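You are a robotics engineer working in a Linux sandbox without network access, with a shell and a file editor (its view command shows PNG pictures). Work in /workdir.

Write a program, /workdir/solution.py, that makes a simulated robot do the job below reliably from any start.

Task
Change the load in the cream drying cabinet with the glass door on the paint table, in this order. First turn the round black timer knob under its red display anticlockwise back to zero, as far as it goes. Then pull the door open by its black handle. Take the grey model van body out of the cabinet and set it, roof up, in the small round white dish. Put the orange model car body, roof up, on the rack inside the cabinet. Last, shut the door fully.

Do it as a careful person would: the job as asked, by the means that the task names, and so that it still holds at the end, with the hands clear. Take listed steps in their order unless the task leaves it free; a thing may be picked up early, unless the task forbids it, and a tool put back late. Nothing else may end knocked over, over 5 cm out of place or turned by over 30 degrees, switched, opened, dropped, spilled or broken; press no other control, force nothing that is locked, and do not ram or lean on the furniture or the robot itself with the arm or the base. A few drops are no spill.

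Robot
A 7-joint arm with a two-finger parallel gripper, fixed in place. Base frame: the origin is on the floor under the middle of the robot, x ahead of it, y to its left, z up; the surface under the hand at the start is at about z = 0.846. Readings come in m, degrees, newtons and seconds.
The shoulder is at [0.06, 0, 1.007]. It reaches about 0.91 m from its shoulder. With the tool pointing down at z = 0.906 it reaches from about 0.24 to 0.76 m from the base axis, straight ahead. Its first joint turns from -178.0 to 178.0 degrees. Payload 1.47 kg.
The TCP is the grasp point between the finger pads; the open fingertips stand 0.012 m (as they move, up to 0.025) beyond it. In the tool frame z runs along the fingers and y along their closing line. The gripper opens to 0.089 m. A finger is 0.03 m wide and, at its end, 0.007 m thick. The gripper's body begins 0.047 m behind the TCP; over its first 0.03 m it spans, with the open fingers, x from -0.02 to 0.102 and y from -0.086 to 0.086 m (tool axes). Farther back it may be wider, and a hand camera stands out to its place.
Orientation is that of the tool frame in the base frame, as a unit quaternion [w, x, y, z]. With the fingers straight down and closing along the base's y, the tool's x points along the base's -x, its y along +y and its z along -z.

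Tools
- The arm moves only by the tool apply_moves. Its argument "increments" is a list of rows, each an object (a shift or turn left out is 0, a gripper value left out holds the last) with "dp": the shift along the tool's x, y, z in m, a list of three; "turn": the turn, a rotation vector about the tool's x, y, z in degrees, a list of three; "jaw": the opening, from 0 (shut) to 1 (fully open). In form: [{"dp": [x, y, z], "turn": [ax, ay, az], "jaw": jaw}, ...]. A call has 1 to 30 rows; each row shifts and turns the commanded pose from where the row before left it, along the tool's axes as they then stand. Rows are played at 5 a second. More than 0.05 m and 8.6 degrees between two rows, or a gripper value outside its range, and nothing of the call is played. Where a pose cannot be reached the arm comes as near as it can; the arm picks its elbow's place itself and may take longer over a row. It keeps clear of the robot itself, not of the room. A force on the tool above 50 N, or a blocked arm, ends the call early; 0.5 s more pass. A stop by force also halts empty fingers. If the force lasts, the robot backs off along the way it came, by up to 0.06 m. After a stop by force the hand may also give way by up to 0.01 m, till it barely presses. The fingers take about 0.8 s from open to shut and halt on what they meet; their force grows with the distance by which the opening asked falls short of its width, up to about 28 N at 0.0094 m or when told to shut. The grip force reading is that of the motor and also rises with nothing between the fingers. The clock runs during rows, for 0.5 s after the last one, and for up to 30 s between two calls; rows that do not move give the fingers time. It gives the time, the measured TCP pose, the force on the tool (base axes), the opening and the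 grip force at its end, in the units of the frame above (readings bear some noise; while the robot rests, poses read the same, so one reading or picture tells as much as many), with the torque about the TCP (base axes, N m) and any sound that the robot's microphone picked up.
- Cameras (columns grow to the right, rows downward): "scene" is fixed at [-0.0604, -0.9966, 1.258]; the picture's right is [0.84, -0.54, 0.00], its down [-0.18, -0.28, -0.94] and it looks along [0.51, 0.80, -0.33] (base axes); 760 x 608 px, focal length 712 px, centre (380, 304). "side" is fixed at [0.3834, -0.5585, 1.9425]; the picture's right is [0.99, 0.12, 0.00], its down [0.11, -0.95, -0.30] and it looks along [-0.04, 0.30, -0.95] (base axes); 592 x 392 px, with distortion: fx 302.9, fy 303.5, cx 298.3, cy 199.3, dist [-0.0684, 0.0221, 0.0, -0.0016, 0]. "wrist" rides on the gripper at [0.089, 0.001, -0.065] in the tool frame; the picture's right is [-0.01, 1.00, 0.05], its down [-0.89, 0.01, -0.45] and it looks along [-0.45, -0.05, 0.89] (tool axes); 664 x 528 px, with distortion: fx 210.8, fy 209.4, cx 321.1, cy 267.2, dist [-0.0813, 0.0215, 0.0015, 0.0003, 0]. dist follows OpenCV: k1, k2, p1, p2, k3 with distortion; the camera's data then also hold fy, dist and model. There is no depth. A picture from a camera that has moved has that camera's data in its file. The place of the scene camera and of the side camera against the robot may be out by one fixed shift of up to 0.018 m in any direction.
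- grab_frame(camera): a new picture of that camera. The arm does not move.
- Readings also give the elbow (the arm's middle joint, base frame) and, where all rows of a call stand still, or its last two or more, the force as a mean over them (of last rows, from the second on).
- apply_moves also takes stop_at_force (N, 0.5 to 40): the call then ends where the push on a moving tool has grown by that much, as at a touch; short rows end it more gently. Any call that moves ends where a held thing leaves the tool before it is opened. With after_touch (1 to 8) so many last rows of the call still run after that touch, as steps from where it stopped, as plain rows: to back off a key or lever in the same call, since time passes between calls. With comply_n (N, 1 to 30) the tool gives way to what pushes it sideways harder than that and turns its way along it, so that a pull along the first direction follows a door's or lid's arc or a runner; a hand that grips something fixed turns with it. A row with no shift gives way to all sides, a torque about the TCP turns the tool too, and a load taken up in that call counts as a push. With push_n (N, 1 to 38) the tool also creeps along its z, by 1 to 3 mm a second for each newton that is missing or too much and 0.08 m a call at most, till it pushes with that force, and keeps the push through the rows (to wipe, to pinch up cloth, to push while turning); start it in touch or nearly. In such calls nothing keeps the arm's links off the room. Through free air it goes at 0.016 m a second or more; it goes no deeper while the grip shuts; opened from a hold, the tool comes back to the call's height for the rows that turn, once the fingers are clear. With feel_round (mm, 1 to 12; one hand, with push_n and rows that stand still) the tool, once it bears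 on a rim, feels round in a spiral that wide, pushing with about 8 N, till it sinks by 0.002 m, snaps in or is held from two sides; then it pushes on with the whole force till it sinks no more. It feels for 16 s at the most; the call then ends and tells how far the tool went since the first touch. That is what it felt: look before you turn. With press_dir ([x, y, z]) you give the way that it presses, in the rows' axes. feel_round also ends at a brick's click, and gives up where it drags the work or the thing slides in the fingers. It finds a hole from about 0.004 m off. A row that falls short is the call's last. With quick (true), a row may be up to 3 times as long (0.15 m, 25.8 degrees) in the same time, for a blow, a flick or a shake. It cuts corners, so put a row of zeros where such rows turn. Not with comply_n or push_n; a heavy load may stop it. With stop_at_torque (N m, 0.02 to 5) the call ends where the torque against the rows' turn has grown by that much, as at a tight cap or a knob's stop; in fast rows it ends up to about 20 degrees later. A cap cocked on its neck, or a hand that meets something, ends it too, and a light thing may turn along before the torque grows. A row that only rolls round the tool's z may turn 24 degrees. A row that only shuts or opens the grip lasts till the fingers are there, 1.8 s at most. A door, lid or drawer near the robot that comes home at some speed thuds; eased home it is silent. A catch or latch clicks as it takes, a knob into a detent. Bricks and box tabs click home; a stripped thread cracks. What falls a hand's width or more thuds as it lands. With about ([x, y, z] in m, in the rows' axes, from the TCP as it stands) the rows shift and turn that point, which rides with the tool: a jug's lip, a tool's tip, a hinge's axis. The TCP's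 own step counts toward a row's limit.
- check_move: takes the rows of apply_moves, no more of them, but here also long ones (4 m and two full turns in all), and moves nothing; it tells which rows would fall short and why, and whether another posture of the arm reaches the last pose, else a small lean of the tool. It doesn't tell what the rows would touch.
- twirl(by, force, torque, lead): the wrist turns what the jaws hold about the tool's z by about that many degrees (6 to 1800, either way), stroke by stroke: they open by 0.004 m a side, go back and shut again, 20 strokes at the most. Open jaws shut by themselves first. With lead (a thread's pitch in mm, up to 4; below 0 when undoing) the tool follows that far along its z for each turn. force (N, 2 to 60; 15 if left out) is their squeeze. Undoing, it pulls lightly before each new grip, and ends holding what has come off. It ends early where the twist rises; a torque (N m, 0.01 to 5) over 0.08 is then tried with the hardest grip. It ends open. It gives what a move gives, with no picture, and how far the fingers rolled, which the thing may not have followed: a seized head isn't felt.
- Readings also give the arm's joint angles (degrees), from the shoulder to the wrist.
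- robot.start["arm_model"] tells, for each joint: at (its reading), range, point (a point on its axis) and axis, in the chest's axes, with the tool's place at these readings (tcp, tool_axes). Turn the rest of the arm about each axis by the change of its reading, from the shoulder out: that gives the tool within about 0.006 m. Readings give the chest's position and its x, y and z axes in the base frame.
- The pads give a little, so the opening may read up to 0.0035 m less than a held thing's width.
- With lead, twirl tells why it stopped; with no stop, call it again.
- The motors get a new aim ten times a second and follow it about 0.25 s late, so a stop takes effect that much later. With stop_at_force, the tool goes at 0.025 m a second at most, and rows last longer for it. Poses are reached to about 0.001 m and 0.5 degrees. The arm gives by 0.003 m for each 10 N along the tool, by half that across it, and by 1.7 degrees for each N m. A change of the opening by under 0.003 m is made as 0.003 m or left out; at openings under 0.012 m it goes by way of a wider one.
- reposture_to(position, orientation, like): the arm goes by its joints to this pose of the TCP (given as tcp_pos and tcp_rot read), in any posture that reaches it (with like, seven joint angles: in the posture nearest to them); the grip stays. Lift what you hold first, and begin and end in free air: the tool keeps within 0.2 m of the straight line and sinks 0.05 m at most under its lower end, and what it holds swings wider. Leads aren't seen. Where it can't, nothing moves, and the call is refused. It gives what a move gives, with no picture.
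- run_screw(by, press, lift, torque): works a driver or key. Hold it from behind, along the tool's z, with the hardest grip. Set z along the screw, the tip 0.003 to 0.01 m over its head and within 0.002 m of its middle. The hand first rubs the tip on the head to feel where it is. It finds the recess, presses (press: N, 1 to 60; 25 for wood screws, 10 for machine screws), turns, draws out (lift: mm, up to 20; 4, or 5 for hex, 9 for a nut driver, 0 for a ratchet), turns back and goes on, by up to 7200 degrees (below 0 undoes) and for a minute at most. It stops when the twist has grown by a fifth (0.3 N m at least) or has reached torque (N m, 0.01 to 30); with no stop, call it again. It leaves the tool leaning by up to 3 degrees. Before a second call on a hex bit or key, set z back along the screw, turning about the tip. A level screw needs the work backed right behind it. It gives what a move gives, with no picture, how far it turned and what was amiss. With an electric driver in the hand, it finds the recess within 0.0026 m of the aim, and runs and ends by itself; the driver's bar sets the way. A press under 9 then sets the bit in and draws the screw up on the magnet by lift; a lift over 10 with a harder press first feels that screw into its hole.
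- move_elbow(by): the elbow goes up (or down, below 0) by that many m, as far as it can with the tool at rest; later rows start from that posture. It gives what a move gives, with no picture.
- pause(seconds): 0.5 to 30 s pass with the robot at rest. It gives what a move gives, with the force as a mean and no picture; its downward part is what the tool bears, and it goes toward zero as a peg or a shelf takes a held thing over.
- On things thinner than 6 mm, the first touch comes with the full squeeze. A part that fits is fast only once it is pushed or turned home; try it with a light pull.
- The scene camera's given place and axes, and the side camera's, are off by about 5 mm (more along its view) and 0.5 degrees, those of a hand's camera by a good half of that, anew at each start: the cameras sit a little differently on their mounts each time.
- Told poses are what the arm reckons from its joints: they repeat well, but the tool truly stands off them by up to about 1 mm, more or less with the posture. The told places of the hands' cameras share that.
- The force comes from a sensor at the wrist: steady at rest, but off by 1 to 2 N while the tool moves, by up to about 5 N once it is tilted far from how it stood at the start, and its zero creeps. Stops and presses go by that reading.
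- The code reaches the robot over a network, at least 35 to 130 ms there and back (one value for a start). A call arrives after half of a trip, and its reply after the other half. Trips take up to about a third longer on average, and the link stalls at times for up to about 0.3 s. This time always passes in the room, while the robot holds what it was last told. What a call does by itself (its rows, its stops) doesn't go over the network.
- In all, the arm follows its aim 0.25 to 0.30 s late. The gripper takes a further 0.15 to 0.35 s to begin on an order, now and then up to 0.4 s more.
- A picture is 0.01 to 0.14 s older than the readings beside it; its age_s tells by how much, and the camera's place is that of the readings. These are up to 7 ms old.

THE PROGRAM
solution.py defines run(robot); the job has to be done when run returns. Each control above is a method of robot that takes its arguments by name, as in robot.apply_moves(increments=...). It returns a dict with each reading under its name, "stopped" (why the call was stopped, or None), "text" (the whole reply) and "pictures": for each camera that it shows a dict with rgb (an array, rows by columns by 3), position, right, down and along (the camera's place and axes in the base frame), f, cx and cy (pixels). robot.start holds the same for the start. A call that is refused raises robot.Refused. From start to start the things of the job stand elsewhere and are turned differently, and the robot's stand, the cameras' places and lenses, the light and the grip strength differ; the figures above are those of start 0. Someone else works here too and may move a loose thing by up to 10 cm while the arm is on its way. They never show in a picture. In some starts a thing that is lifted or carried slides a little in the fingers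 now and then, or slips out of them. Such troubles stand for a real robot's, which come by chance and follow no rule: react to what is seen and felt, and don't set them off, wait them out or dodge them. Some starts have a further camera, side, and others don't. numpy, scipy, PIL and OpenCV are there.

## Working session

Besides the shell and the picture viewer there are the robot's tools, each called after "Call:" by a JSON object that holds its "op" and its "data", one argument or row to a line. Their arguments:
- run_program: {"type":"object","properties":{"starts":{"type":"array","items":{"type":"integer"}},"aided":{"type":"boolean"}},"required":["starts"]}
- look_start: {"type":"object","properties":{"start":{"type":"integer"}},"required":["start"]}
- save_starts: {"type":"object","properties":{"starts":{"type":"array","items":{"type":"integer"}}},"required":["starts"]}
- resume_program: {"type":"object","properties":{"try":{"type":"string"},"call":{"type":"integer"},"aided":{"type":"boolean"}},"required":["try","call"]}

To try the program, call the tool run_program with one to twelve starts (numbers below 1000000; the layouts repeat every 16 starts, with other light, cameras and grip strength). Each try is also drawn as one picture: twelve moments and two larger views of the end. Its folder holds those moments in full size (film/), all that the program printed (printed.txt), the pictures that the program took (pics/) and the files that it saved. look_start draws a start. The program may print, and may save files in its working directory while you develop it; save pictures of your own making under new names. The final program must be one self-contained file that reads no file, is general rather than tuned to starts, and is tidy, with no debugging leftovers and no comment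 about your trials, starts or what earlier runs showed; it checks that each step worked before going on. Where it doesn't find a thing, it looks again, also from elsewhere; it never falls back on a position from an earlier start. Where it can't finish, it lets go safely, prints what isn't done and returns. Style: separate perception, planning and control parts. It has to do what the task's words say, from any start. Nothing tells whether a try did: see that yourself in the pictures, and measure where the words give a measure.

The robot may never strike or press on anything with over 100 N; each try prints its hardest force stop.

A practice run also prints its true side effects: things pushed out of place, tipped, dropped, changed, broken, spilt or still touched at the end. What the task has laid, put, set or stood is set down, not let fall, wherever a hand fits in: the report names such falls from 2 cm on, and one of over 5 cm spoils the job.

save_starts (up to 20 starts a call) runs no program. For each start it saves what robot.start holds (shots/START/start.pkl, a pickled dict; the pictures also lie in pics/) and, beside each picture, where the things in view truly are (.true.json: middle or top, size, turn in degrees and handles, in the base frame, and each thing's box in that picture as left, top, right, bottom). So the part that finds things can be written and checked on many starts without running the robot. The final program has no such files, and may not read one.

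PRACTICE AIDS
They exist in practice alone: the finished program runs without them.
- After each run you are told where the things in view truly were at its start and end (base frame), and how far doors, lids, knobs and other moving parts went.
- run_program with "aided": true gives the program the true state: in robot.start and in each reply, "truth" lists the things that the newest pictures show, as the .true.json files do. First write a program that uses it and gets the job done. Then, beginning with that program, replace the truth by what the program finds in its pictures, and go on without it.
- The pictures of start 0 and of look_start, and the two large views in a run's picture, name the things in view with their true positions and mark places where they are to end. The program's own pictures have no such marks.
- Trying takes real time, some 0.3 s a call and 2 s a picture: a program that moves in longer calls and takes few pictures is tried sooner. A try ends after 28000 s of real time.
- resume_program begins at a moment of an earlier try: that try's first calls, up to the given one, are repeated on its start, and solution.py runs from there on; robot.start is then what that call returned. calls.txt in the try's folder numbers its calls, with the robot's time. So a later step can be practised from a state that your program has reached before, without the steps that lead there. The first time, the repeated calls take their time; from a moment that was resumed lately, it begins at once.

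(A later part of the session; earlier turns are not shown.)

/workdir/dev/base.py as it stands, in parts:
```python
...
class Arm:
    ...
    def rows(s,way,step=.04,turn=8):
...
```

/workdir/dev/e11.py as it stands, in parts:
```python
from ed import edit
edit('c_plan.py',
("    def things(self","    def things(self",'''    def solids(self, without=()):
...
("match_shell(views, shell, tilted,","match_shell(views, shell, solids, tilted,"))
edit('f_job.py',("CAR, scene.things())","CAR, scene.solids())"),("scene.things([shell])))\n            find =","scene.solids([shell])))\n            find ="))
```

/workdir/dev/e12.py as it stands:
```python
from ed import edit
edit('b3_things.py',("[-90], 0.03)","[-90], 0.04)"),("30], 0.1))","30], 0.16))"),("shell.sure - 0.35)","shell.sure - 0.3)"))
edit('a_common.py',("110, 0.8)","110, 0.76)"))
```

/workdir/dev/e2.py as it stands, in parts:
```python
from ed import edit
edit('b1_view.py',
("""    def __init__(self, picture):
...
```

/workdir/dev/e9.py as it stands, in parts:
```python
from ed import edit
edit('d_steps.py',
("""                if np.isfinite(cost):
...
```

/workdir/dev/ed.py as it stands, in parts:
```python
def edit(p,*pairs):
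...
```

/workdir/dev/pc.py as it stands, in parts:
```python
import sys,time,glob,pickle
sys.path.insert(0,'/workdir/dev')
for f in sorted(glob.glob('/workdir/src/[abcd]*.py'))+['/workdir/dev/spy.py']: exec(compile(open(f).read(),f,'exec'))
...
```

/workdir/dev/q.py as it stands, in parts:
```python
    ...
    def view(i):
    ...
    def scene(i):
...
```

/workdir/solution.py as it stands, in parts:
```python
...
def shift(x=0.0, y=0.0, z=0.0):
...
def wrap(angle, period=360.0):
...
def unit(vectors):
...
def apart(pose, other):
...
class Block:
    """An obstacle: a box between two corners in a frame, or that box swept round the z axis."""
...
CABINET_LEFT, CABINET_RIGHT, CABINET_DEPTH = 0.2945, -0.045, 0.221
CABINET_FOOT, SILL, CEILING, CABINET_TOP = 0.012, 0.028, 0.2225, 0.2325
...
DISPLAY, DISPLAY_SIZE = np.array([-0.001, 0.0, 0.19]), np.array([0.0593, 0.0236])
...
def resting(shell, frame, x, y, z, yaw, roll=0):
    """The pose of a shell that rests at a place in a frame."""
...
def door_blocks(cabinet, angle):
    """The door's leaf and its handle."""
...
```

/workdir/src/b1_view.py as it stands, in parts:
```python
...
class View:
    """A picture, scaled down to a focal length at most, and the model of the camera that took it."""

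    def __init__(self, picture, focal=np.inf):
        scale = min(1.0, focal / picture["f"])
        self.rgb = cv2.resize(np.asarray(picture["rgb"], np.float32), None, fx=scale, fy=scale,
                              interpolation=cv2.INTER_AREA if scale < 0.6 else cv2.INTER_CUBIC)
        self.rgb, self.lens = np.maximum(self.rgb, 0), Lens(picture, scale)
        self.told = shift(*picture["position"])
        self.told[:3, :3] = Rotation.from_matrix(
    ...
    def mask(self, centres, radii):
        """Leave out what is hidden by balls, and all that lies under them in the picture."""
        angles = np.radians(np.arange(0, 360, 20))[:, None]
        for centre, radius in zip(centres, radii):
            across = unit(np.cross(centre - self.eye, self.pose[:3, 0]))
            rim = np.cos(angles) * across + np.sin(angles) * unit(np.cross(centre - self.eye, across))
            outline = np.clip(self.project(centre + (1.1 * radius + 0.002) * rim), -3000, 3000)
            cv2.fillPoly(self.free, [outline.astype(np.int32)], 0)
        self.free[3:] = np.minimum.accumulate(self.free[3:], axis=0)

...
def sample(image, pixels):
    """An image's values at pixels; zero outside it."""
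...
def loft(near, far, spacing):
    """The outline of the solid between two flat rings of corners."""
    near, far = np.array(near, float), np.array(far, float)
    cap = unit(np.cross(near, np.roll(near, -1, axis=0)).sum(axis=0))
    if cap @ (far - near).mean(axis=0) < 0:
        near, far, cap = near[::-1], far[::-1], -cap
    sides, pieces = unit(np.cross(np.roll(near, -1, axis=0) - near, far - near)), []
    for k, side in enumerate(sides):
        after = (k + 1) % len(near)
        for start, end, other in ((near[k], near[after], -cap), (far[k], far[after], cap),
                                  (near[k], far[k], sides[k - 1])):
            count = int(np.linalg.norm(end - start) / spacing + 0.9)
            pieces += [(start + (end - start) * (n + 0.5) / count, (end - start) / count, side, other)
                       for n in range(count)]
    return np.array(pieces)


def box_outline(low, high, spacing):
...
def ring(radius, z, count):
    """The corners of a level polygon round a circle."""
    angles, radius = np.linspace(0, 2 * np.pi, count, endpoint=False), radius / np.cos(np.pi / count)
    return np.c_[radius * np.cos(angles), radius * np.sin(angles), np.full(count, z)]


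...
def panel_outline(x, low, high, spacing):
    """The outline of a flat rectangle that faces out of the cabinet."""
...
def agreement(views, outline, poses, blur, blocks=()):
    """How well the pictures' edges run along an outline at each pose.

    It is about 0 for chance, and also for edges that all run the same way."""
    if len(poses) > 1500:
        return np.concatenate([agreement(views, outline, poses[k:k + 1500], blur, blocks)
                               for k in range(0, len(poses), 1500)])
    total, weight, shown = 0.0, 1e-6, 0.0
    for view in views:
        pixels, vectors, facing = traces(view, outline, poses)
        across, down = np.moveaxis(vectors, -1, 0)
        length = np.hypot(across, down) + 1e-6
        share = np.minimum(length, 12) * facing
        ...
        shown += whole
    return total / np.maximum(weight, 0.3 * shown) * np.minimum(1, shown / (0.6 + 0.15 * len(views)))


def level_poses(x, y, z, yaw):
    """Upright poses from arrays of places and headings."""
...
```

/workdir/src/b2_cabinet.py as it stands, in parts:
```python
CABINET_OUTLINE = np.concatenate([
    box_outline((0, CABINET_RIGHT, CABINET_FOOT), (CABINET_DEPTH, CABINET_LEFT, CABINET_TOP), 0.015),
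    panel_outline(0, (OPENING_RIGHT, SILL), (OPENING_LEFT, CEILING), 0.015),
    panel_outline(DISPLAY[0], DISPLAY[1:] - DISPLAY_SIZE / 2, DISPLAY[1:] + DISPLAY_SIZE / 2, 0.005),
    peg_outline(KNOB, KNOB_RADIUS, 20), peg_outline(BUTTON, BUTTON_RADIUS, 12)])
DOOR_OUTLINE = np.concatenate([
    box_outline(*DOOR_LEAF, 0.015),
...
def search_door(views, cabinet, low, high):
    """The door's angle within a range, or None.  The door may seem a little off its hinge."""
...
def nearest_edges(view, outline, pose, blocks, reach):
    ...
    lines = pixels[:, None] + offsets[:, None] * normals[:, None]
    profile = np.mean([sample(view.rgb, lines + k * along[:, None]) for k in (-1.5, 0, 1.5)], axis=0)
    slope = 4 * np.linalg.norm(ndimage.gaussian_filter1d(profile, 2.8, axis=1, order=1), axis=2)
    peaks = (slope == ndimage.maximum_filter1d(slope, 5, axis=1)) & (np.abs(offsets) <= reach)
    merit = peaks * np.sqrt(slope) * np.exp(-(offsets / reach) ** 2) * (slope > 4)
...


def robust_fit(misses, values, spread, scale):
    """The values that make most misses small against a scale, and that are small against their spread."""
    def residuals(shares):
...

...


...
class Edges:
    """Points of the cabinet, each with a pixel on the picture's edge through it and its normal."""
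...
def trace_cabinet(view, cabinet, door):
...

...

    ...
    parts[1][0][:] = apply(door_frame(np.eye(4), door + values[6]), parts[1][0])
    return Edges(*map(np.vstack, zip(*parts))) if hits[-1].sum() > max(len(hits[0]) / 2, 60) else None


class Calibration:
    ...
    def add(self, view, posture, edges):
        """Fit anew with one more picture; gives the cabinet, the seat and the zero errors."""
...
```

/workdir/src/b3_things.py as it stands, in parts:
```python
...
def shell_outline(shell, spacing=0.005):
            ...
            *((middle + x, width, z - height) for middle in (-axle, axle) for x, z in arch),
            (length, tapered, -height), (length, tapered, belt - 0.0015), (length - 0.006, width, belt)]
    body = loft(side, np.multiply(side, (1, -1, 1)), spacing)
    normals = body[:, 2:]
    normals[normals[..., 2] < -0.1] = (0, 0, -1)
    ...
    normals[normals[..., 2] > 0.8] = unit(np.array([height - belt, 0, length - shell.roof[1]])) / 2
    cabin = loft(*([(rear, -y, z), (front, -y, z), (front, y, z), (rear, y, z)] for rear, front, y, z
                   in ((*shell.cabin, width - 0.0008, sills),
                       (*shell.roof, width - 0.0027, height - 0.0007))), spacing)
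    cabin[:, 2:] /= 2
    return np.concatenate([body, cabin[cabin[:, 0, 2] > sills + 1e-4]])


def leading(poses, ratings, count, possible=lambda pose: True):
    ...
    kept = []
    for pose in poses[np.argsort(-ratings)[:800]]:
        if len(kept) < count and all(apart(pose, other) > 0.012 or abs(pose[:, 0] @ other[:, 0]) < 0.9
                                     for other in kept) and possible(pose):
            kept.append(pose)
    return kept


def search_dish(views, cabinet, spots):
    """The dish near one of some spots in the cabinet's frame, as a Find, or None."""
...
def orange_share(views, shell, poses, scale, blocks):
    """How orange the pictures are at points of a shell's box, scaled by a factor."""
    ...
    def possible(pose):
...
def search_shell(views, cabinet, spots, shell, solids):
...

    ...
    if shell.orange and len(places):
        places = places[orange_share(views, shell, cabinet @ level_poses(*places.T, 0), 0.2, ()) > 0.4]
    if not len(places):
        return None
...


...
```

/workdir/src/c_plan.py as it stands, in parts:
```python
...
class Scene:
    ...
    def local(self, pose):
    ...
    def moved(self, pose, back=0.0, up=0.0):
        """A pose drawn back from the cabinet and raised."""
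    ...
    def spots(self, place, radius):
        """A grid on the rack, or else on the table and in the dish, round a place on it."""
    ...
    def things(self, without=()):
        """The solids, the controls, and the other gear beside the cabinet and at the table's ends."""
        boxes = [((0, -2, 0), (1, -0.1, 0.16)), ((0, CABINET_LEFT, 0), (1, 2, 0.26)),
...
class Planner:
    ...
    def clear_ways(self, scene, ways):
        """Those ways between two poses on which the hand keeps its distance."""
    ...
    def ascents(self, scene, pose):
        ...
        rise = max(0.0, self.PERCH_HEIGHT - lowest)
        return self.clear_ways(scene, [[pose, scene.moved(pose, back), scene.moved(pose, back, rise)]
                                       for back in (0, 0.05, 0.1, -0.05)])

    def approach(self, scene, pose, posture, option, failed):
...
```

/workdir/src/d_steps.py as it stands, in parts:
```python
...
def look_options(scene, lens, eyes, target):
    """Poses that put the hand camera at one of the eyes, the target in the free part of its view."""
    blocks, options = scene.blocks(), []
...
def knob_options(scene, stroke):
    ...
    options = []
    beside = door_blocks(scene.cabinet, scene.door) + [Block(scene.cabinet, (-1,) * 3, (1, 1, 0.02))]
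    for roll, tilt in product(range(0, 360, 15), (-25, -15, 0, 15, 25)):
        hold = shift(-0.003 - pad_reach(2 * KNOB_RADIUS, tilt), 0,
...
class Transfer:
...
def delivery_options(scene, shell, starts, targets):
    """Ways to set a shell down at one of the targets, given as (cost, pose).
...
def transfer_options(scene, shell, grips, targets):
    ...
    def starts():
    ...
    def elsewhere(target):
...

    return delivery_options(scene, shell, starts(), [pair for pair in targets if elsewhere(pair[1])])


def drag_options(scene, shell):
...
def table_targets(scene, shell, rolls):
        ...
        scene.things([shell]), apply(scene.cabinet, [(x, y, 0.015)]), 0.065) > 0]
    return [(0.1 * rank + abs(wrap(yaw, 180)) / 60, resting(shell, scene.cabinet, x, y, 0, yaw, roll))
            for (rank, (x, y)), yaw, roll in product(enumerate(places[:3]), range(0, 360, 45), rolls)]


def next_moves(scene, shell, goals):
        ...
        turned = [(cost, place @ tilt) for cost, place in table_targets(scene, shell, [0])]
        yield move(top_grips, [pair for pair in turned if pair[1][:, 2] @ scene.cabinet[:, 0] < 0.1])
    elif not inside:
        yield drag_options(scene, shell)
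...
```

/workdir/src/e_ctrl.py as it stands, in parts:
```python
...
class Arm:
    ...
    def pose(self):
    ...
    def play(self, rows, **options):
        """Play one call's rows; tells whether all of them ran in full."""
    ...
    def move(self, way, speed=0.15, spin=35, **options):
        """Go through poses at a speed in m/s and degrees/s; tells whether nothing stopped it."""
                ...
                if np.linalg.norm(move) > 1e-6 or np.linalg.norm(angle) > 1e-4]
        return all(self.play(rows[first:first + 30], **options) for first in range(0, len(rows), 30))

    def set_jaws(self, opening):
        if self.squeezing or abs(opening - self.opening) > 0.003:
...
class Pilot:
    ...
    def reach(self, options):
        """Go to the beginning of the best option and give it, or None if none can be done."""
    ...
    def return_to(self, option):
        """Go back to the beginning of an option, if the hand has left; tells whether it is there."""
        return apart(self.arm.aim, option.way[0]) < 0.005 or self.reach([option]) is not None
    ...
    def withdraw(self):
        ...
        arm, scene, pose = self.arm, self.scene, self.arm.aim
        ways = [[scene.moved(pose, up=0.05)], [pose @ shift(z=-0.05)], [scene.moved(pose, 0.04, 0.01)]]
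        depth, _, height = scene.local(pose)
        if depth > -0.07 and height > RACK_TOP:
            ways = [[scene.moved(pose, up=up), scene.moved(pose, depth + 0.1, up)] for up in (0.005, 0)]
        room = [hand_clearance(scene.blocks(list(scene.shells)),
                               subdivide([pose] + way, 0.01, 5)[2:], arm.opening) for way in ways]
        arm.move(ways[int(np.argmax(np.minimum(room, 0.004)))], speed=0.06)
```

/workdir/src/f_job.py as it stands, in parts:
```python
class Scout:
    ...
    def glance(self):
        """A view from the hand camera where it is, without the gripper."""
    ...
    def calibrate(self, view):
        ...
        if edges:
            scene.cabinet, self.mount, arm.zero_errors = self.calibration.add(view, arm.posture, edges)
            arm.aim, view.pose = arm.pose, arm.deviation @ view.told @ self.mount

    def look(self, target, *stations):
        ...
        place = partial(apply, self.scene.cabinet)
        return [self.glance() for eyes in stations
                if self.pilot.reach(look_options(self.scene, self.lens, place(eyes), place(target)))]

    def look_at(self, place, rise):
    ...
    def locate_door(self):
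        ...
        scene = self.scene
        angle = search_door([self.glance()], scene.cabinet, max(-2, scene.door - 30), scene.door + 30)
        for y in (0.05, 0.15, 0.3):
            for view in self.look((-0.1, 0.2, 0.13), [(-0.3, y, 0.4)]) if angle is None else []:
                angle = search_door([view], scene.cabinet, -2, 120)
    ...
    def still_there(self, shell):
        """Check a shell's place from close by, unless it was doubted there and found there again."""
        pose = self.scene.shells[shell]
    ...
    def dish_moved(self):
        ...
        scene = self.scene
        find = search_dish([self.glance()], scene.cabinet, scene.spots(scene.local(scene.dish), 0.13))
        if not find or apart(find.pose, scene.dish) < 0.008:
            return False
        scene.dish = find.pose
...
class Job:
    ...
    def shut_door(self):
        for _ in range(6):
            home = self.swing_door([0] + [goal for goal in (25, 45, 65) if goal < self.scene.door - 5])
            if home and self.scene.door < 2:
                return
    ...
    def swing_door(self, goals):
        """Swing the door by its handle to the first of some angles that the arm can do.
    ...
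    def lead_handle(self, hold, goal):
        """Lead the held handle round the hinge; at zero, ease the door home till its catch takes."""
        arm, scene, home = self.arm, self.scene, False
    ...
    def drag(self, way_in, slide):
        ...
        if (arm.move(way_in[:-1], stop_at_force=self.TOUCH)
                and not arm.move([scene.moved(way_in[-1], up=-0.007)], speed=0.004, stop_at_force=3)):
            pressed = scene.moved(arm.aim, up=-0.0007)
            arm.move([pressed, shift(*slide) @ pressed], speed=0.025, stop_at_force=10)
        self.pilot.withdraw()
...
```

```bash
cd /workdir && cp solution.py dev/solution_before_wrap.py && cat > dev/wraplines.py <<'EOF'
import sys; sys.path.insert(0,'/workdir/dev')
from ed import edit
edit('b1_view.py',
 ('"""A picture, scaled down to a focal length at most, and the model of the camera that took it."""','"""A picture, scaled down to a focal length at most, and the model of its camera."""'),
 ('''            rim = np.cos(angles) * across + np.sin(angles) * unit(np.cross(centre - self.eye, across))
''','''            beside = unit(np.cross(centre - self.eye, across))
            rim = np.cos(angles) * across + np.sin(angles) * beside
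'''),
 ('''            pieces += [(start + (end - start) * (n + 0.5) / count, (end - start) / count, side, other)
                       for n in range(count)]''','''            pieces += [(start + (end - start) * (n + 0.5) / count, (end - start) / count,
                        side, other) for n in range(count)]'''),
 ('''    angles, radius = np.linspace(0, 2 * np.pi, count, endpoint=False), radius / np.cos(np.pi / count)
''','''    angles = np.linspace(0, 2 * np.pi, count, endpoint=False)
    radius = radius / np.cos(np.pi / count)
'''),
 ('''    return total / np.maximum(weight, 0.3 * shown) * np.minimum(1, shown / (0.6 + 0.15 * len(views)))
''','''    enough = np.minimum(1, shown / (0.6 + 0.15 * len(views)))
    return total / np.maximum(weight, 0.3 * shown) * enough
'''))
edit('b2_cabinet.py',
 ('''    box_outline((0, CABINET_RIGHT, CABINET_FOOT), (CABINET_DEPTH, CABINET_LEFT, CABINET_TOP), 0.015),
''','''    box_outline((0, CABINET_RIGHT, CABINET_FOOT),
                (CABINET_DEPTH, CABINET_LEFT, CABINET_TOP), 0.015),
'''),
 ('''    panel_outline(DISPLAY[0], DISPLAY[1:] - DISPLAY_SIZE / 2, DISPLAY[1:] + DISPLAY_SIZE / 2, 0.005),
''','''    panel_outline(DISPLAY[0], DISPLAY[1:] - DISPLAY_SIZE / 2,
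                  DISPLAY[1:] + DISPLAY_SIZE / 2, 0.005),
'''),
 ('''    profile = np.mean([sample(view.rgb, lines + k * along[:, None]) for k in (-1.5, 0, 1.5)], axis=0)
''','''    profile = np.mean([sample(view.rgb, lines + k * along[:, None])
                       for k in (-1.5, 0, 1.5)], axis=0)
'''),
 ('"""The values that make most misses small against a scale, and that are small against their spread."""','"""The values, small against their spread, that make most misses small against a scale."""'),
 ('''    return Edges(*map(np.vstack, zip(*parts))) if hits[-1].sum() > max(len(hits[0]) / 2, 60) else None
''','''    fits = hits[-1].sum() > max(len(hits[0]) / 2, 60)
    return Edges(*map(np.vstack, zip(*parts))) if fits else None
'''))
edit('b3_things.py',
 ('''            (length, tapered, -height), (length, tapered, belt - 0.0015), (length - 0.006, width, belt)]
''','''            (length, tapered, -height), (length, tapered, belt - 0.0015),
            (length - 0.006, width, belt)]
'''),
 ('''    cabin = loft(*([(rear, -y, z), (front, -y, z), (front, y, z), (rear, y, z)] for rear, front, y, z
                   in ((*shell.cabin, width - 0.0008, sills),
                       (*shell.roof, width - 0.0027, height - 0.0007))), spacing)
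''','''    levels = (*shell.cabin, width - 0.0008, sills), (*shell.roof, width - 0.0027, height - 0.0007)
    cabin = loft(*([(rear, -y, z), (front, -y, z), (front, y, z), (rear, y, z)]
                   for rear, front, y, z in levels), spacing)
'''),
 ('''    for pose in poses[np.argsort(-ratings)[:800]]:
        if len(kept) < count and all(apart(pose, other) > 0.012 or abs(pose[:, 0] @ other[:, 0]) < 0.9
                                     for other in kept) and possible(pose):
''','''    for pose in poses[np.argsort(-ratings)[:800]]:
        differs = (apart(pose, other) > 0.012 or abs(pose[:, 0] @ other[:, 0]) < 0.9
                   for other in kept)
        if len(kept) < count and all(differs) and possible(pose):
'''),
 ('''        places = places[orange_share(views, shell, cabinet @ level_poses(*places.T, 0), 0.2, ()) > 0.4]
''','''        shares = orange_share(views, shell, cabinet @ level_poses(*places.T, 0), 0.2, ())
        places = places[shares > 0.4]
'''))
edit('c_plan.py',
 ('"""The solids, the controls, and the other gear beside the cabinet and at the table\'s ends."""','"""The solids, the controls, and the gear beside the cabinet and at the table\'s ends."""'),
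 ('''        return self.clear_ways(scene, [[pose, scene.moved(pose, back), scene.moved(pose, back, rise)]
                                       for back in (0, 0.05, 0.1, -0.05)])
''','''        ways = [[pose, scene.moved(pose, back), scene.moved(pose, back, rise)]
                for back in (0, 0.05, 0.1, -0.05)]
        return self.clear_ways(scene, ways)
'''))
edit('d_steps.py',
 ('"""Poses that put the hand camera at one of the eyes, the target in the free part of its view."""','"""Poses with the hand camera at one of the eyes, the target in the free part of its view."""'),
 ('''    beside = door_blocks(scene.cabinet, scene.door) + [Block(scene.cabinet, (-1,) * 3, (1, 1, 0.02))]
''','''    table = Block(scene.cabinet, (-1, -1, -1), (1, 1, 0.02))
    beside = door_blocks(scene.cabinet, scene.door) + [table]
'''),
 ('''    return delivery_options(scene, shell, starts(), [pair for pair in targets if elsewhere(pair[1])])
''','''    return delivery_options(scene, shell, starts(),
                            [pair for pair in targets if elsewhere(pair[1])])
'''),
 ('''    return [(0.1 * rank + abs(wrap(yaw, 180)) / 60, resting(shell, scene.cabinet, x, y, 0, yaw, roll))
            for (rank, (x, y)), yaw, roll in product(enumerate(places[:3]), range(0, 360, 45), rolls)]
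''','''    choices = product(enumerate(places[:3]), range(0, 360, 45), rolls)
    return [(0.1 * rank + abs(wrap(yaw, 180)) / 60,
             resting(shell, scene.cabinet, x, y, 0, yaw, roll))
            for (rank, (x, y)), yaw, roll in choices]
'''),
 ('''        yield move(top_grips, [pair for pair in turned if pair[1][:, 2] @ scene.cabinet[:, 0] < 0.1])
''','''        yield move(top_grips, [(cost, place) for cost, place in turned
                               if place[:, 2] @ scene.cabinet[:, 0] < 0.1])
'''))
edit('e_ctrl.py',
 ('''        return all(self.play(rows[first:first + 30], **options) for first in range(0, len(rows), 30))
''','''        return all(self.play(rows[first:first + 30], **options)
                   for first in range(0, len(rows), 30))
'''),
 ('"""Go back to the beginning of an option, if the hand has left; tells whether it is there."""','"""Go back to where an option begins, if the hand has left; tells whether it is there."""'),
 ('''        ways = [[scene.moved(pose, up=0.05)], [pose @ shift(z=-0.05)], [scene.moved(pose, 0.04, 0.01)]]
''','''        ways = [[scene.moved(pose, up=0.05)], [pose @ shift(z=-0.05)],
                [scene.moved(pose, 0.04, 0.01)]]
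'''),
 ('''            ways = [[scene.moved(pose, up=up), scene.moved(pose, depth + 0.1, up)] for up in (0.005, 0)]
''','''            ways = [[scene.moved(pose, up=up), scene.moved(pose, depth + 0.1, up)]
                    for up in (0.005, 0)]
'''))
edit('f_job.py',
 ('''            scene.cabinet, self.mount, arm.zero_errors = self.calibration.add(view, arm.posture, edges)
''','''            fitted = self.calibration.add(view, arm.posture, edges)
            scene.cabinet, self.mount, arm.zero_errors = fitted
'''),
 ('''        return [self.glance() for eyes in stations
                if self.pilot.reach(look_options(self.scene, self.lens, place(eyes), place(target)))]
''','''        choices = (look_options(self.scene, self.lens, place(eyes), place(target))
                   for eyes in stations)
        return [self.glance() for options in choices if self.pilot.reach(options)]
'''),
 ('''        angle = search_door([self.glance()], scene.cabinet, max(-2, scene.door - 30), scene.door + 30)
''','''        angle = search_door([self.glance()], scene.cabinet,
                            max(-2, scene.door - 30), scene.door + 30)
'''),
 ('"""Check a shell\'s place from close by, unless it was doubted there and found there again."""','"""Check a shell\'s place from close by, unless it was doubted and found there again."""'),
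 ('''        find = search_dish([self.glance()], scene.cabinet, scene.spots(scene.local(scene.dish), 0.13))
''','''        find = search_dish([self.glance()], scene.cabinet,
                           scene.spots(scene.local(scene.dish), 0.13))
'''),
 ('''            home = self.swing_door([0] + [goal for goal in (25, 45, 65) if goal < self.scene.door - 5])
''','''            part_way = [goal for goal in (25, 45, 65) if goal < self.scene.door - 5]
            home = self.swing_door([0] + part_way)
'''),
 ('"""Lead the held handle round the hinge; at zero, ease the door home till its catch takes."""','"""Lead the held handle round the hinge; at zero, ease the door home into its catch."""'),
 ('''                and not arm.move([scene.moved(way_in[-1], up=-0.007)], speed=0.004, stop_at_force=3)):
''','''                and not arm.move([scene.moved(way_in[-1], up=-0.007)],
                                 speed=0.004, stop_at_force=3)):
'''))
EOF
python dev/wraplines.py && dev/build.sh && awk 'length>100{print FILENAME":"FNR": "$0}' src/*.py; diff dev/solution_before_wrap.py solution.py | grep -c '^[<>]'; python -m pyflakes solution.py 2>&1 | head
```

```text
2005 solution.py
105
python3.13: No module named pyflakes
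```

```bash
cd /workdir && cat src/f_job.py
```

```text
class Scout:
    """Takes the hand camera to where it sees what is asked for, and enters that in the scene.

    Places are given in the cabinet's frame."""

    RACK = (0.1, RACK_MIDDLE)
    TABLE = ((-0.16, 0.1), (-0.18, -0.1), (-0.2, -0.28), (-0.3, 0.28))

    def __init__(self, robot, pilot):
        self.robot, self.pilot, self.arm, self.scene = robot, pilot, pilot.arm, pilot.scene
        self.lens = apply(inverse(self.arm.pose), robot.start["pictures"]["wrist"]["position"])
        self.mount = np.eye(4)
        self.calibration = None
        self.doubted = np.eye(4)

    def picture(self, camera):
        return self.robot.grab_frame(camera=camera)["pictures"][camera]

    def glance(self):
        """A view from the hand camera where it is, without the gripper."""
        arm = self.arm
        arm.rest()
        view, balls = View(self.picture("wrist"), 250), hand_balls(arm.opening)
        view.pose = arm.deviation @ view.told @ self.mount
        balls = balls[(np.abs(balls[:, 0]) < 0.03) & (balls[:, 2] > -0.1)]
        view.mask(apply(arm.pose, balls[:, :3]), balls[:, 3])
        if self.calibration:
            self.calibrate(view)
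        return view

    def calibrate(self, view):
        """Learn from a new view, if it shows the cabinet."""
        arm, scene = self.arm, self.scene
        edges = trace_cabinet(view, scene.cabinet, scene.door)
        if edges:
            fitted = self.calibration.add(view, arm.posture, edges)
            scene.cabinet, self.mount, arm.zero_errors = fitted
            arm.aim, view.pose = arm.pose, arm.deviation @ view.told @ self.mount

    def look(self, target, *stations):
        """Views of a target, one from each station (a choice of eyes) that the arm can reach."""
        place = partial(apply, self.scene.cabinet)
        choices = (look_options(self.scene, self.lens, place(eyes), place(target))
                   for eyes in stations)
        return [self.glance() for options in choices if self.pilot.reach(options)]

    def look_at(self, place, rise):
        """Views of a place on the rack or on the table from two sides."""
        if place[0] > 0:
            return self.look((0.08, RACK_MIDDLE, 0.1), *(
                [(x - rise, y, 0.19 + rise) for x in (-0.15, -0.19, -0.23)] for y in (0.08, 0.2)))
        return self.look((*place, 0.01), *(
            [(place[0] + 0.095 * np.cos(angle), place[1] + 0.095 * np.sin(angle), height + rise)
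             for height in (0.19, 0.26, 0.35) for angle in np.radians([120 * side, 150 * side])]
            for side in (1, -1)))

    def guess_cabinet(self):
        """The cabinet's rough pose from any camera; the hand rolls to look round if need be."""
        fixed = [camera for camera in self.robot.start["pictures"] if camera != "wrist"]
        roll = 60 * np.copysign(1, self.arm.posture[6])
        for _ in range(4):
            views = [View(self.picture(camera)) for camera in fixed] + [self.glance()]
            find = best_find(map(search_cabinet, views), 0)
            if find:
                return find.pose
            self.arm.move([self.arm.aim @ shift(z=-0.02) @ turn(z=roll)])
        raise Trouble("the cabinet isn't in sight")

    def locate_cabinet(self):
        scene, middle = self.scene, (0, 0.08, 0.13)
        scene.cabinet = self.guess_cabinet()
        for side in (0, -0.08, 0.08, -0.04):
            self.calibration = None
            views = self.look(middle, [(-0.3, 0.1 + side, 0.38), (-0.24, 0.1 + side, 0.4)])
            find = best_find(map(search_cabinet, views), 0)
            if not find:
                continue
            scene.cabinet, scene.door = find.pose, search_door(views, find.pose, -2, 110) or 0.0
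            self.calibration = Calibration(self.arm.chain, find.pose)
            self.calibrate(views[0])
            self.look(middle, [(-0.27, 0.22 + side, 0.22), (-0.3, 0.2 + side, 0.3)],
                      [(-0.25, 0.05 + side, 0.24), (-0.27, 0.05 + side, 0.3)],
                      [(-0.19, side - 0.07, 0.19), (-0.22, side - 0.08, 0.25)])
            if len(self.calibration.sightings) >= 3:
                return
        raise Trouble("the cabinet can't be made out")

    def survey(self):
        """Find the dish and the car, so that the hand keeps off them."""
        scene, spots = self.scene, self.scene.spots(self.TABLE[0], 1.0)
        views = [view for y in (0.1, -0.2)
                 for view in self.look((-0.18, y, 0), [(-0.25, y, 0.38), (-0.2, y / 2, 0.42)])]
        if not self.note_dish(views, spots):
            self.locate_dish()
        car = views and search_shell(views, scene.cabinet, spots, CAR, scene.solids())
        if car:
            scene.shells[CAR] = car.pose

    def note_dish(self, views, spots):
        """Enter the dish's place if the views show it; tells whether they do."""
        find = views and search_dish(views, self.scene.cabinet, spots)
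        if find:
            self.scene.dish = find.pose
        return bool(find)

    def search_round(self, last, places):
        """Views with their places: where a thing last was, elsewhere, then all from farther off."""
        first = [] if last is None else [self.scene.local(last)[:2]]
        for place, rise in [*product(first, (0, 0.04)),
                            *((place, rise) for rise in (0, 0.04) for place in places)]:
            views = self.look_at(place, rise)
            if views:
                yield views, place

    def locate_dish(self):
        for views, place in self.search_round(self.scene.dish, self.TABLE):
            if self.note_dish(views, self.scene.spots(place, 0.2)):
                return
        raise Trouble("the dish isn't in sight")

    def locate_shell(self, shell):
        """Look for a shell.  A faint match at a new place counts only once no better one shows."""
        scene, last, finds = self.scene, self.scene.shells.get(shell), []
        for views, place in self.search_round(last, (self.RACK, *self.TABLE)):
            if place[0] <= 0:
                self.note_dish(views, scene.spots(place, 0.2))
            finds.append(search_shell(views, scene.cabinet, scene.spots(place, 0.15), shell,
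                                      scene.solids([shell])))
            find = best_find(finds, 0)
            if find and (find.rating > shell.sure - 0.03 * len(finds)
                         or (last is not None and np.abs(find.pose - last).max() < 0.15
                             and apart(find.pose, last) < 0.01)):
                scene.shells[shell] = find.pose
                return
        raise Trouble(f"the {shell.name} isn't in sight")

    def locate_door(self):
        """Measure the door's angle from where the hand is, or else from above."""
        scene = self.scene
        angle = search_door([self.glance()], scene.cabinet,
                            max(-2, scene.door - 30), scene.door + 30)
        for y in (0.05, 0.15, 0.3):
            for view in self.look((-0.1, 0.2, 0.13), [(-0.3, y, 0.4)]) if angle is None else []:
                angle = search_door([view], scene.cabinet, -2, 120)
        if angle is None:
            raise Trouble("the door can't be made out")
        scene.door = angle

    def knob_setting(self):
        """Read the knob from where the hand is, or else from in front of it."""
        setting = read_knob(self.glance(), self.scene.cabinet)
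        for y in (0, -0.06):
            eyes = [(-0.2, y, 0.17), (-0.23, y, 0.24)]
            for view in self.look(KNOB, eyes) if setting is None else []:
                setting = read_knob(view, self.scene.cabinet)
        if setting is None:
            raise Trouble("the knob's mark can't be made out")
        return setting

    def still_there(self, shell):
        """Check a shell's place from close by, unless it was doubted and found there again."""
        pose = self.scene.shells[shell]
        if (apart(pose, self.doubted) < 0.005
                or shell_in_place(self.glance(), self.scene.cabinet, shell, pose)):
            return True
        self.doubted = pose
        return False

    def dish_moved(self):
        """Look at the dish from where the hand is; tells whether it stands somewhere else now."""
        scene = self.scene
        find = search_dish([self.glance()], scene.cabinet,
                           scene.spots(scene.local(scene.dish), 0.13))
        if not find or apart(find.pose, scene.dish) < 0.008:
            return False
        scene.dish = find.pose
        return True


# =============================================================================
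# The job
# =============================================================================

class Job:
    DOOR_OPEN, DOOR_ENOUGH = 92, 80
    TOUCH = 4.0  # N

    def __init__(self, robot):
        chain = Chain(robot.start)
        self.scene, self.arm, self.planner = Scene(), Arm(robot, chain), Planner(chain)
        self.pilot = Pilot(self.arm, self.planner, self.scene)
        self.scout = Scout(robot, self.pilot)
        self.loaded = False

    # ---- the timer

    def zero_timer(self):
        arm, scene = self.arm, self.scene
        for _ in range(8):
            option = self.first_reached(knob_options(scene, stroke) for stroke in (72, 40, 25))
            if option is None:
                raise Trouble("the hand can't get at the knob")
            before = self.scout.knob_setting()
            if not self.pilot.return_to(option):
                continue
            at_stop = False
            if arm.move(option.way[1:2], stop_at_force=8):
                arm.set_jaws(0)
                if arm.holds(2 * KNOB_RADIUS):
                    at_stop = self.turn_knob(option.way[1], option.way[-2], before)
                arm.set_jaws(JAW_TRAVEL)
            arm.move([arm.aim @ shift(z=-0.07)], speed=0.1)
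            if at_stop and abs(self.scout.knob_setting()) < 7:
                return
        raise Trouble("the knob doesn't come to its stop at zero")

    def turn_knob(self, start, end, setting):
        """Turn the held knob back, slowly near zero; tells whether it came to its stop.

        There the twist either ends the turn, or the pads slip on the knob."""
        arm, axis = self.arm, self.scene.cabinet @ shift(z=KNOB[2])

        def turned(pose):
            return np.linalg.norm(step_between(start, pose)[1])

        def twist(goal, spin, torque):
            angles = np.linspace(turned(arm.aim), min(goal, turned(end)), 6)[1:]
            return arm.move([axis @ turn(x=-angle) @ inverse(axis) @ start for angle in angles],
                            spin=spin, stop_at_torque=torque)

        if setting > 10:
            twist(setting - 8, 14, 0.6)
        for _ in range(8):
            reached = turned(arm.pose)
            if twist(setting + 10, 5, 0.35):
                return turned(arm.pose) > setting + 7
            if turned(arm.pose) < reached + 2:
                return True
        return False

    # ---- the door

    def open_door(self):
        for _ in range(6):
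            if self.scene.door > self.DOOR_ENOUGH:
                return
            self.swing_door([goal for goal in (self.DOOR_OPEN, 84, 65, 45, 30)
                             if goal > self.scene.door + 3])
        raise Trouble("the door doesn't open")

    def shut_door(self):
        for _ in range(6):
            part_way = [goal for goal in (25, 45, 65) if goal < self.scene.door - 5]
            home = self.swing_door([0] + part_way)
            if home and self.scene.door < 2:
                return
        raise Trouble("the door doesn't shut")

    def swing_door(self, goals):
        """Swing the door by its handle to the first of some angles that the arm can do.

        Tells whether it was pressed home."""
        arm, scene, home = self.arm, self.scene, False
        option = self.first_reached(door_options(scene, goal) for goal in goals)
        if option is None:
            raise Trouble("the hand can't get at the door's handle")
        expected = scene.door
        self.scout.locate_door()
        if abs(scene.door - expected) > 4 or not self.pilot.return_to(option):
            return False
        hold = inverse(door_frame(scene.cabinet, expected)) @ option.way[1]
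        arm.set_jaws(JAW_HANDLE)
        if arm.move([door_frame(scene.cabinet, scene.door) @ hold], stop_at_force=self.TOUCH):
            arm.set_jaws(0)
            if arm.holds(2 * HANDLE_RADIUS + 0.003):
                home = self.lead_handle(hold, option.details)
            arm.set_jaws(JAW_HANDLE)
        arm.move([arm.aim @ inverse(option.way[1]) @ option.way[0]], speed=0.08)
        self.scout.locate_door()
        return home

    def lead_handle(self, hold, goal):
        """Lead the held handle round the hinge; at zero, ease the door home into its catch."""
        arm, scene, home = self.arm, self.scene, False
        clicks, shut = arm.clicks, door_frame(scene.cabinet, 0)

        def angle():
            return wrap(heading(hold[:, 3]) - heading(apply(inverse(shut), arm.pose[:3, 3])))

        def arc(end):
            angles = np.linspace(angle(), end, int(abs(end - angle()) / 3) + 2)[1:]
            return [door_frame(scene.cabinet, step) @ hold for step in angles]

        near = goal == 0 and angle() < 4
        if (near or arm.move(arc(max(goal, 4)), speed=0.07, comply_n=8)) and goal == 0:
            for force in (15, 26, 38):
                home = not arm.move(arc(-5), speed=0.008, stop_at_force=force)
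                if arm.clicks > clicks or not home:
                    break
        scene.door = max(0.0, angle())
        return home

    # ---- the shells

    def unload_van(self):
        self.bring(VAN, dish_targets, stands_in_dish)

    def load_car(self):
        self.bring(CAR, rack_targets, stands_on_rack)

    def first_reached(self, kinds):
        """Go to the beginning of an option of the first kind that has one, and give it."""
        return next(filter(None, map(self.pilot.reach, kinds)), None)

    def bring(self, shell, goals, has_arrived):
        """Look at a shell and move it on, again and again till it is seen to stand at its goal."""
        for _ in range(16):
            self.scout.locate_shell(shell)
            if has_arrived(self.scene, shell):
                return
            option = self.first_reached(next_moves(self.scene, shell, goals(self.scene, shell)))
            if option is None:
                raise Trouble(f"the hand can't get at the {shell.name}")
            if not isinstance(option.details, Transfer):
                self.drag(*option.details)
            elif self.pick(shell, option.details):
                self.deliver(shell, option.details, goals)
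        raise Trouble(f"the {shell.name} doesn't get to its place")

    def pick(self, shell, plan):
        """Take hold of a shell, unless it is no longer where it was seen."""
        arm = self.arm
        arm.set_jaws(plan.grip.opening)
        if (arm.move(plan.way_in[:-2], stop_at_force=self.TOUCH) and self.scout.still_there(shell)
                and arm.move(plan.way_in[-2:], speed=0.025, stop_at_force=self.TOUCH)
                and self.scout.still_there(shell)):
            arm.set_jaws(0)
            self.loaded = arm.holds(plan.grip.width)
        if not self.loaded:
            arm.set_jaws(plan.grip.opening)
            self.pilot.withdraw()
        return self.loaded

    def deliver(self, shell, plan, goals):
        """Carry the held shell to its target and set it down; on the table if the way is barred."""
        arm, scene = self.arm, self.scene
        for _ in range(4):
            carried = arm.move(plan.carry, speed=0.08, spin=30)
            moved = carried and not scene.inside(plan.target) and self.scout.dish_moved()
            if carried and not moved and self.set_down(shell, plan):
                return
            arm.rest()
            self.loaded = arm.holds(plan.grip.width)
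            if not self.loaded:
                break
            targets = table_targets(scene, shell, [roll_of(plan.target)])
            if moved:
                targets = goals(scene, shell) + [(cost + 2, pose) for cost, pose in targets]
            else:
                self.pilot.withdraw()
            other = self.replan(shell, plan.grip, targets)
            if other is None:
                break
            plan = other
        pose = arm.pose @ inverse(plan.grip.held)
        scene.shells[shell] = pose if scene.inside(pose) else shift(z=-scene.local(pose)[2]) @ pose
        self.let_go()

    def replan(self, shell, grip, targets):
        """A Transfer of the held shell from where the hand is, or None."""
        arm = self.arm
        for option in delivery_options(self.scene, shell, [(0, grip, [arm.aim] * 2)], targets):
            if self.planner.can_follow(arm.posture, option.way, option.blocks):
                return option.details
        return None

    def set_down(self, shell, plan):
        """Feel the held shell down onto its target and leave it; tells whether it got there."""
        arm, scene, goal = self.arm, self.scene, plan.way_out[0]
        if not arm.move(plan.entry, speed=0.025, stop_at_force=self.TOUCH):
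            return False
        for force in (3, 6):
            if arm.pose[2, 3] > goal[2, 3] + 0.002:
                arm.move([scene.moved(goal, up=-0.004)], speed=0.005, stop_at_force=force)
        scene.shells[shell], self.loaded = plan.target, False
        arm.set_jaws(plan.grip.width + JAW_RELEASE)
        arm.move(plan.way_out[1:], speed=0.06)
        return True

    def drag(self, way_in, slide):
        """Feel for a shell's top with the shut fingers and draw it along under them."""
        arm, scene = self.arm, self.scene
        arm.set_jaws(0)
        if (arm.move(way_in[:-1], stop_at_force=self.TOUCH)
                and not arm.move([scene.moved(way_in[-1], up=-0.007)],
                                 speed=0.004, stop_at_force=3)):
            pressed = scene.moved(arm.aim, up=-0.0007)
            arm.move([pressed, shift(*slide) @ pressed], speed=0.025, stop_at_force=10)
        self.pilot.withdraw()

    def let_go(self):
        """Lower a held shell till it touches something, open the jaws and back off."""
        arm = self.arm
        if self.loaded:
            height = self.scene.local(arm.aim)[2]
            arm.move([self.scene.moved(arm.aim, up=-height)], speed=0.01, stop_at_force=self.TOUCH)
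        self.loaded = False
        arm.set_jaws(max(arm.opening + JAW_RELEASE, JAW_HANDLE))
        self.pilot.withdraw()


def run(robot):
    job = Job(robot)
    steps = [("find the cabinet", job.scout.locate_cabinet),
             ("look over the table", job.scout.survey),
             ("turn the timer to zero", job.zero_timer),
             ("open the door", job.open_door),
             ("set the van in the dish", job.unload_van),
             ("put the car on the rack", job.load_car),
             ("see that the van is still in the dish", job.unload_van),
             ("shut the door", job.shut_door)]
    for number, (_, step) in enumerate(steps):
        try:
            step()
        except (Trouble, robot.Refused) as trouble:
            print(f"Stopped: {trouble}. Not done: {', '.join(name for name, _ in steps[number:])}.")
            if job.arm.squeezing:
                job.let_go()
            break
    if job.scene.cabinet is not None:
        job.pilot.rise()
```

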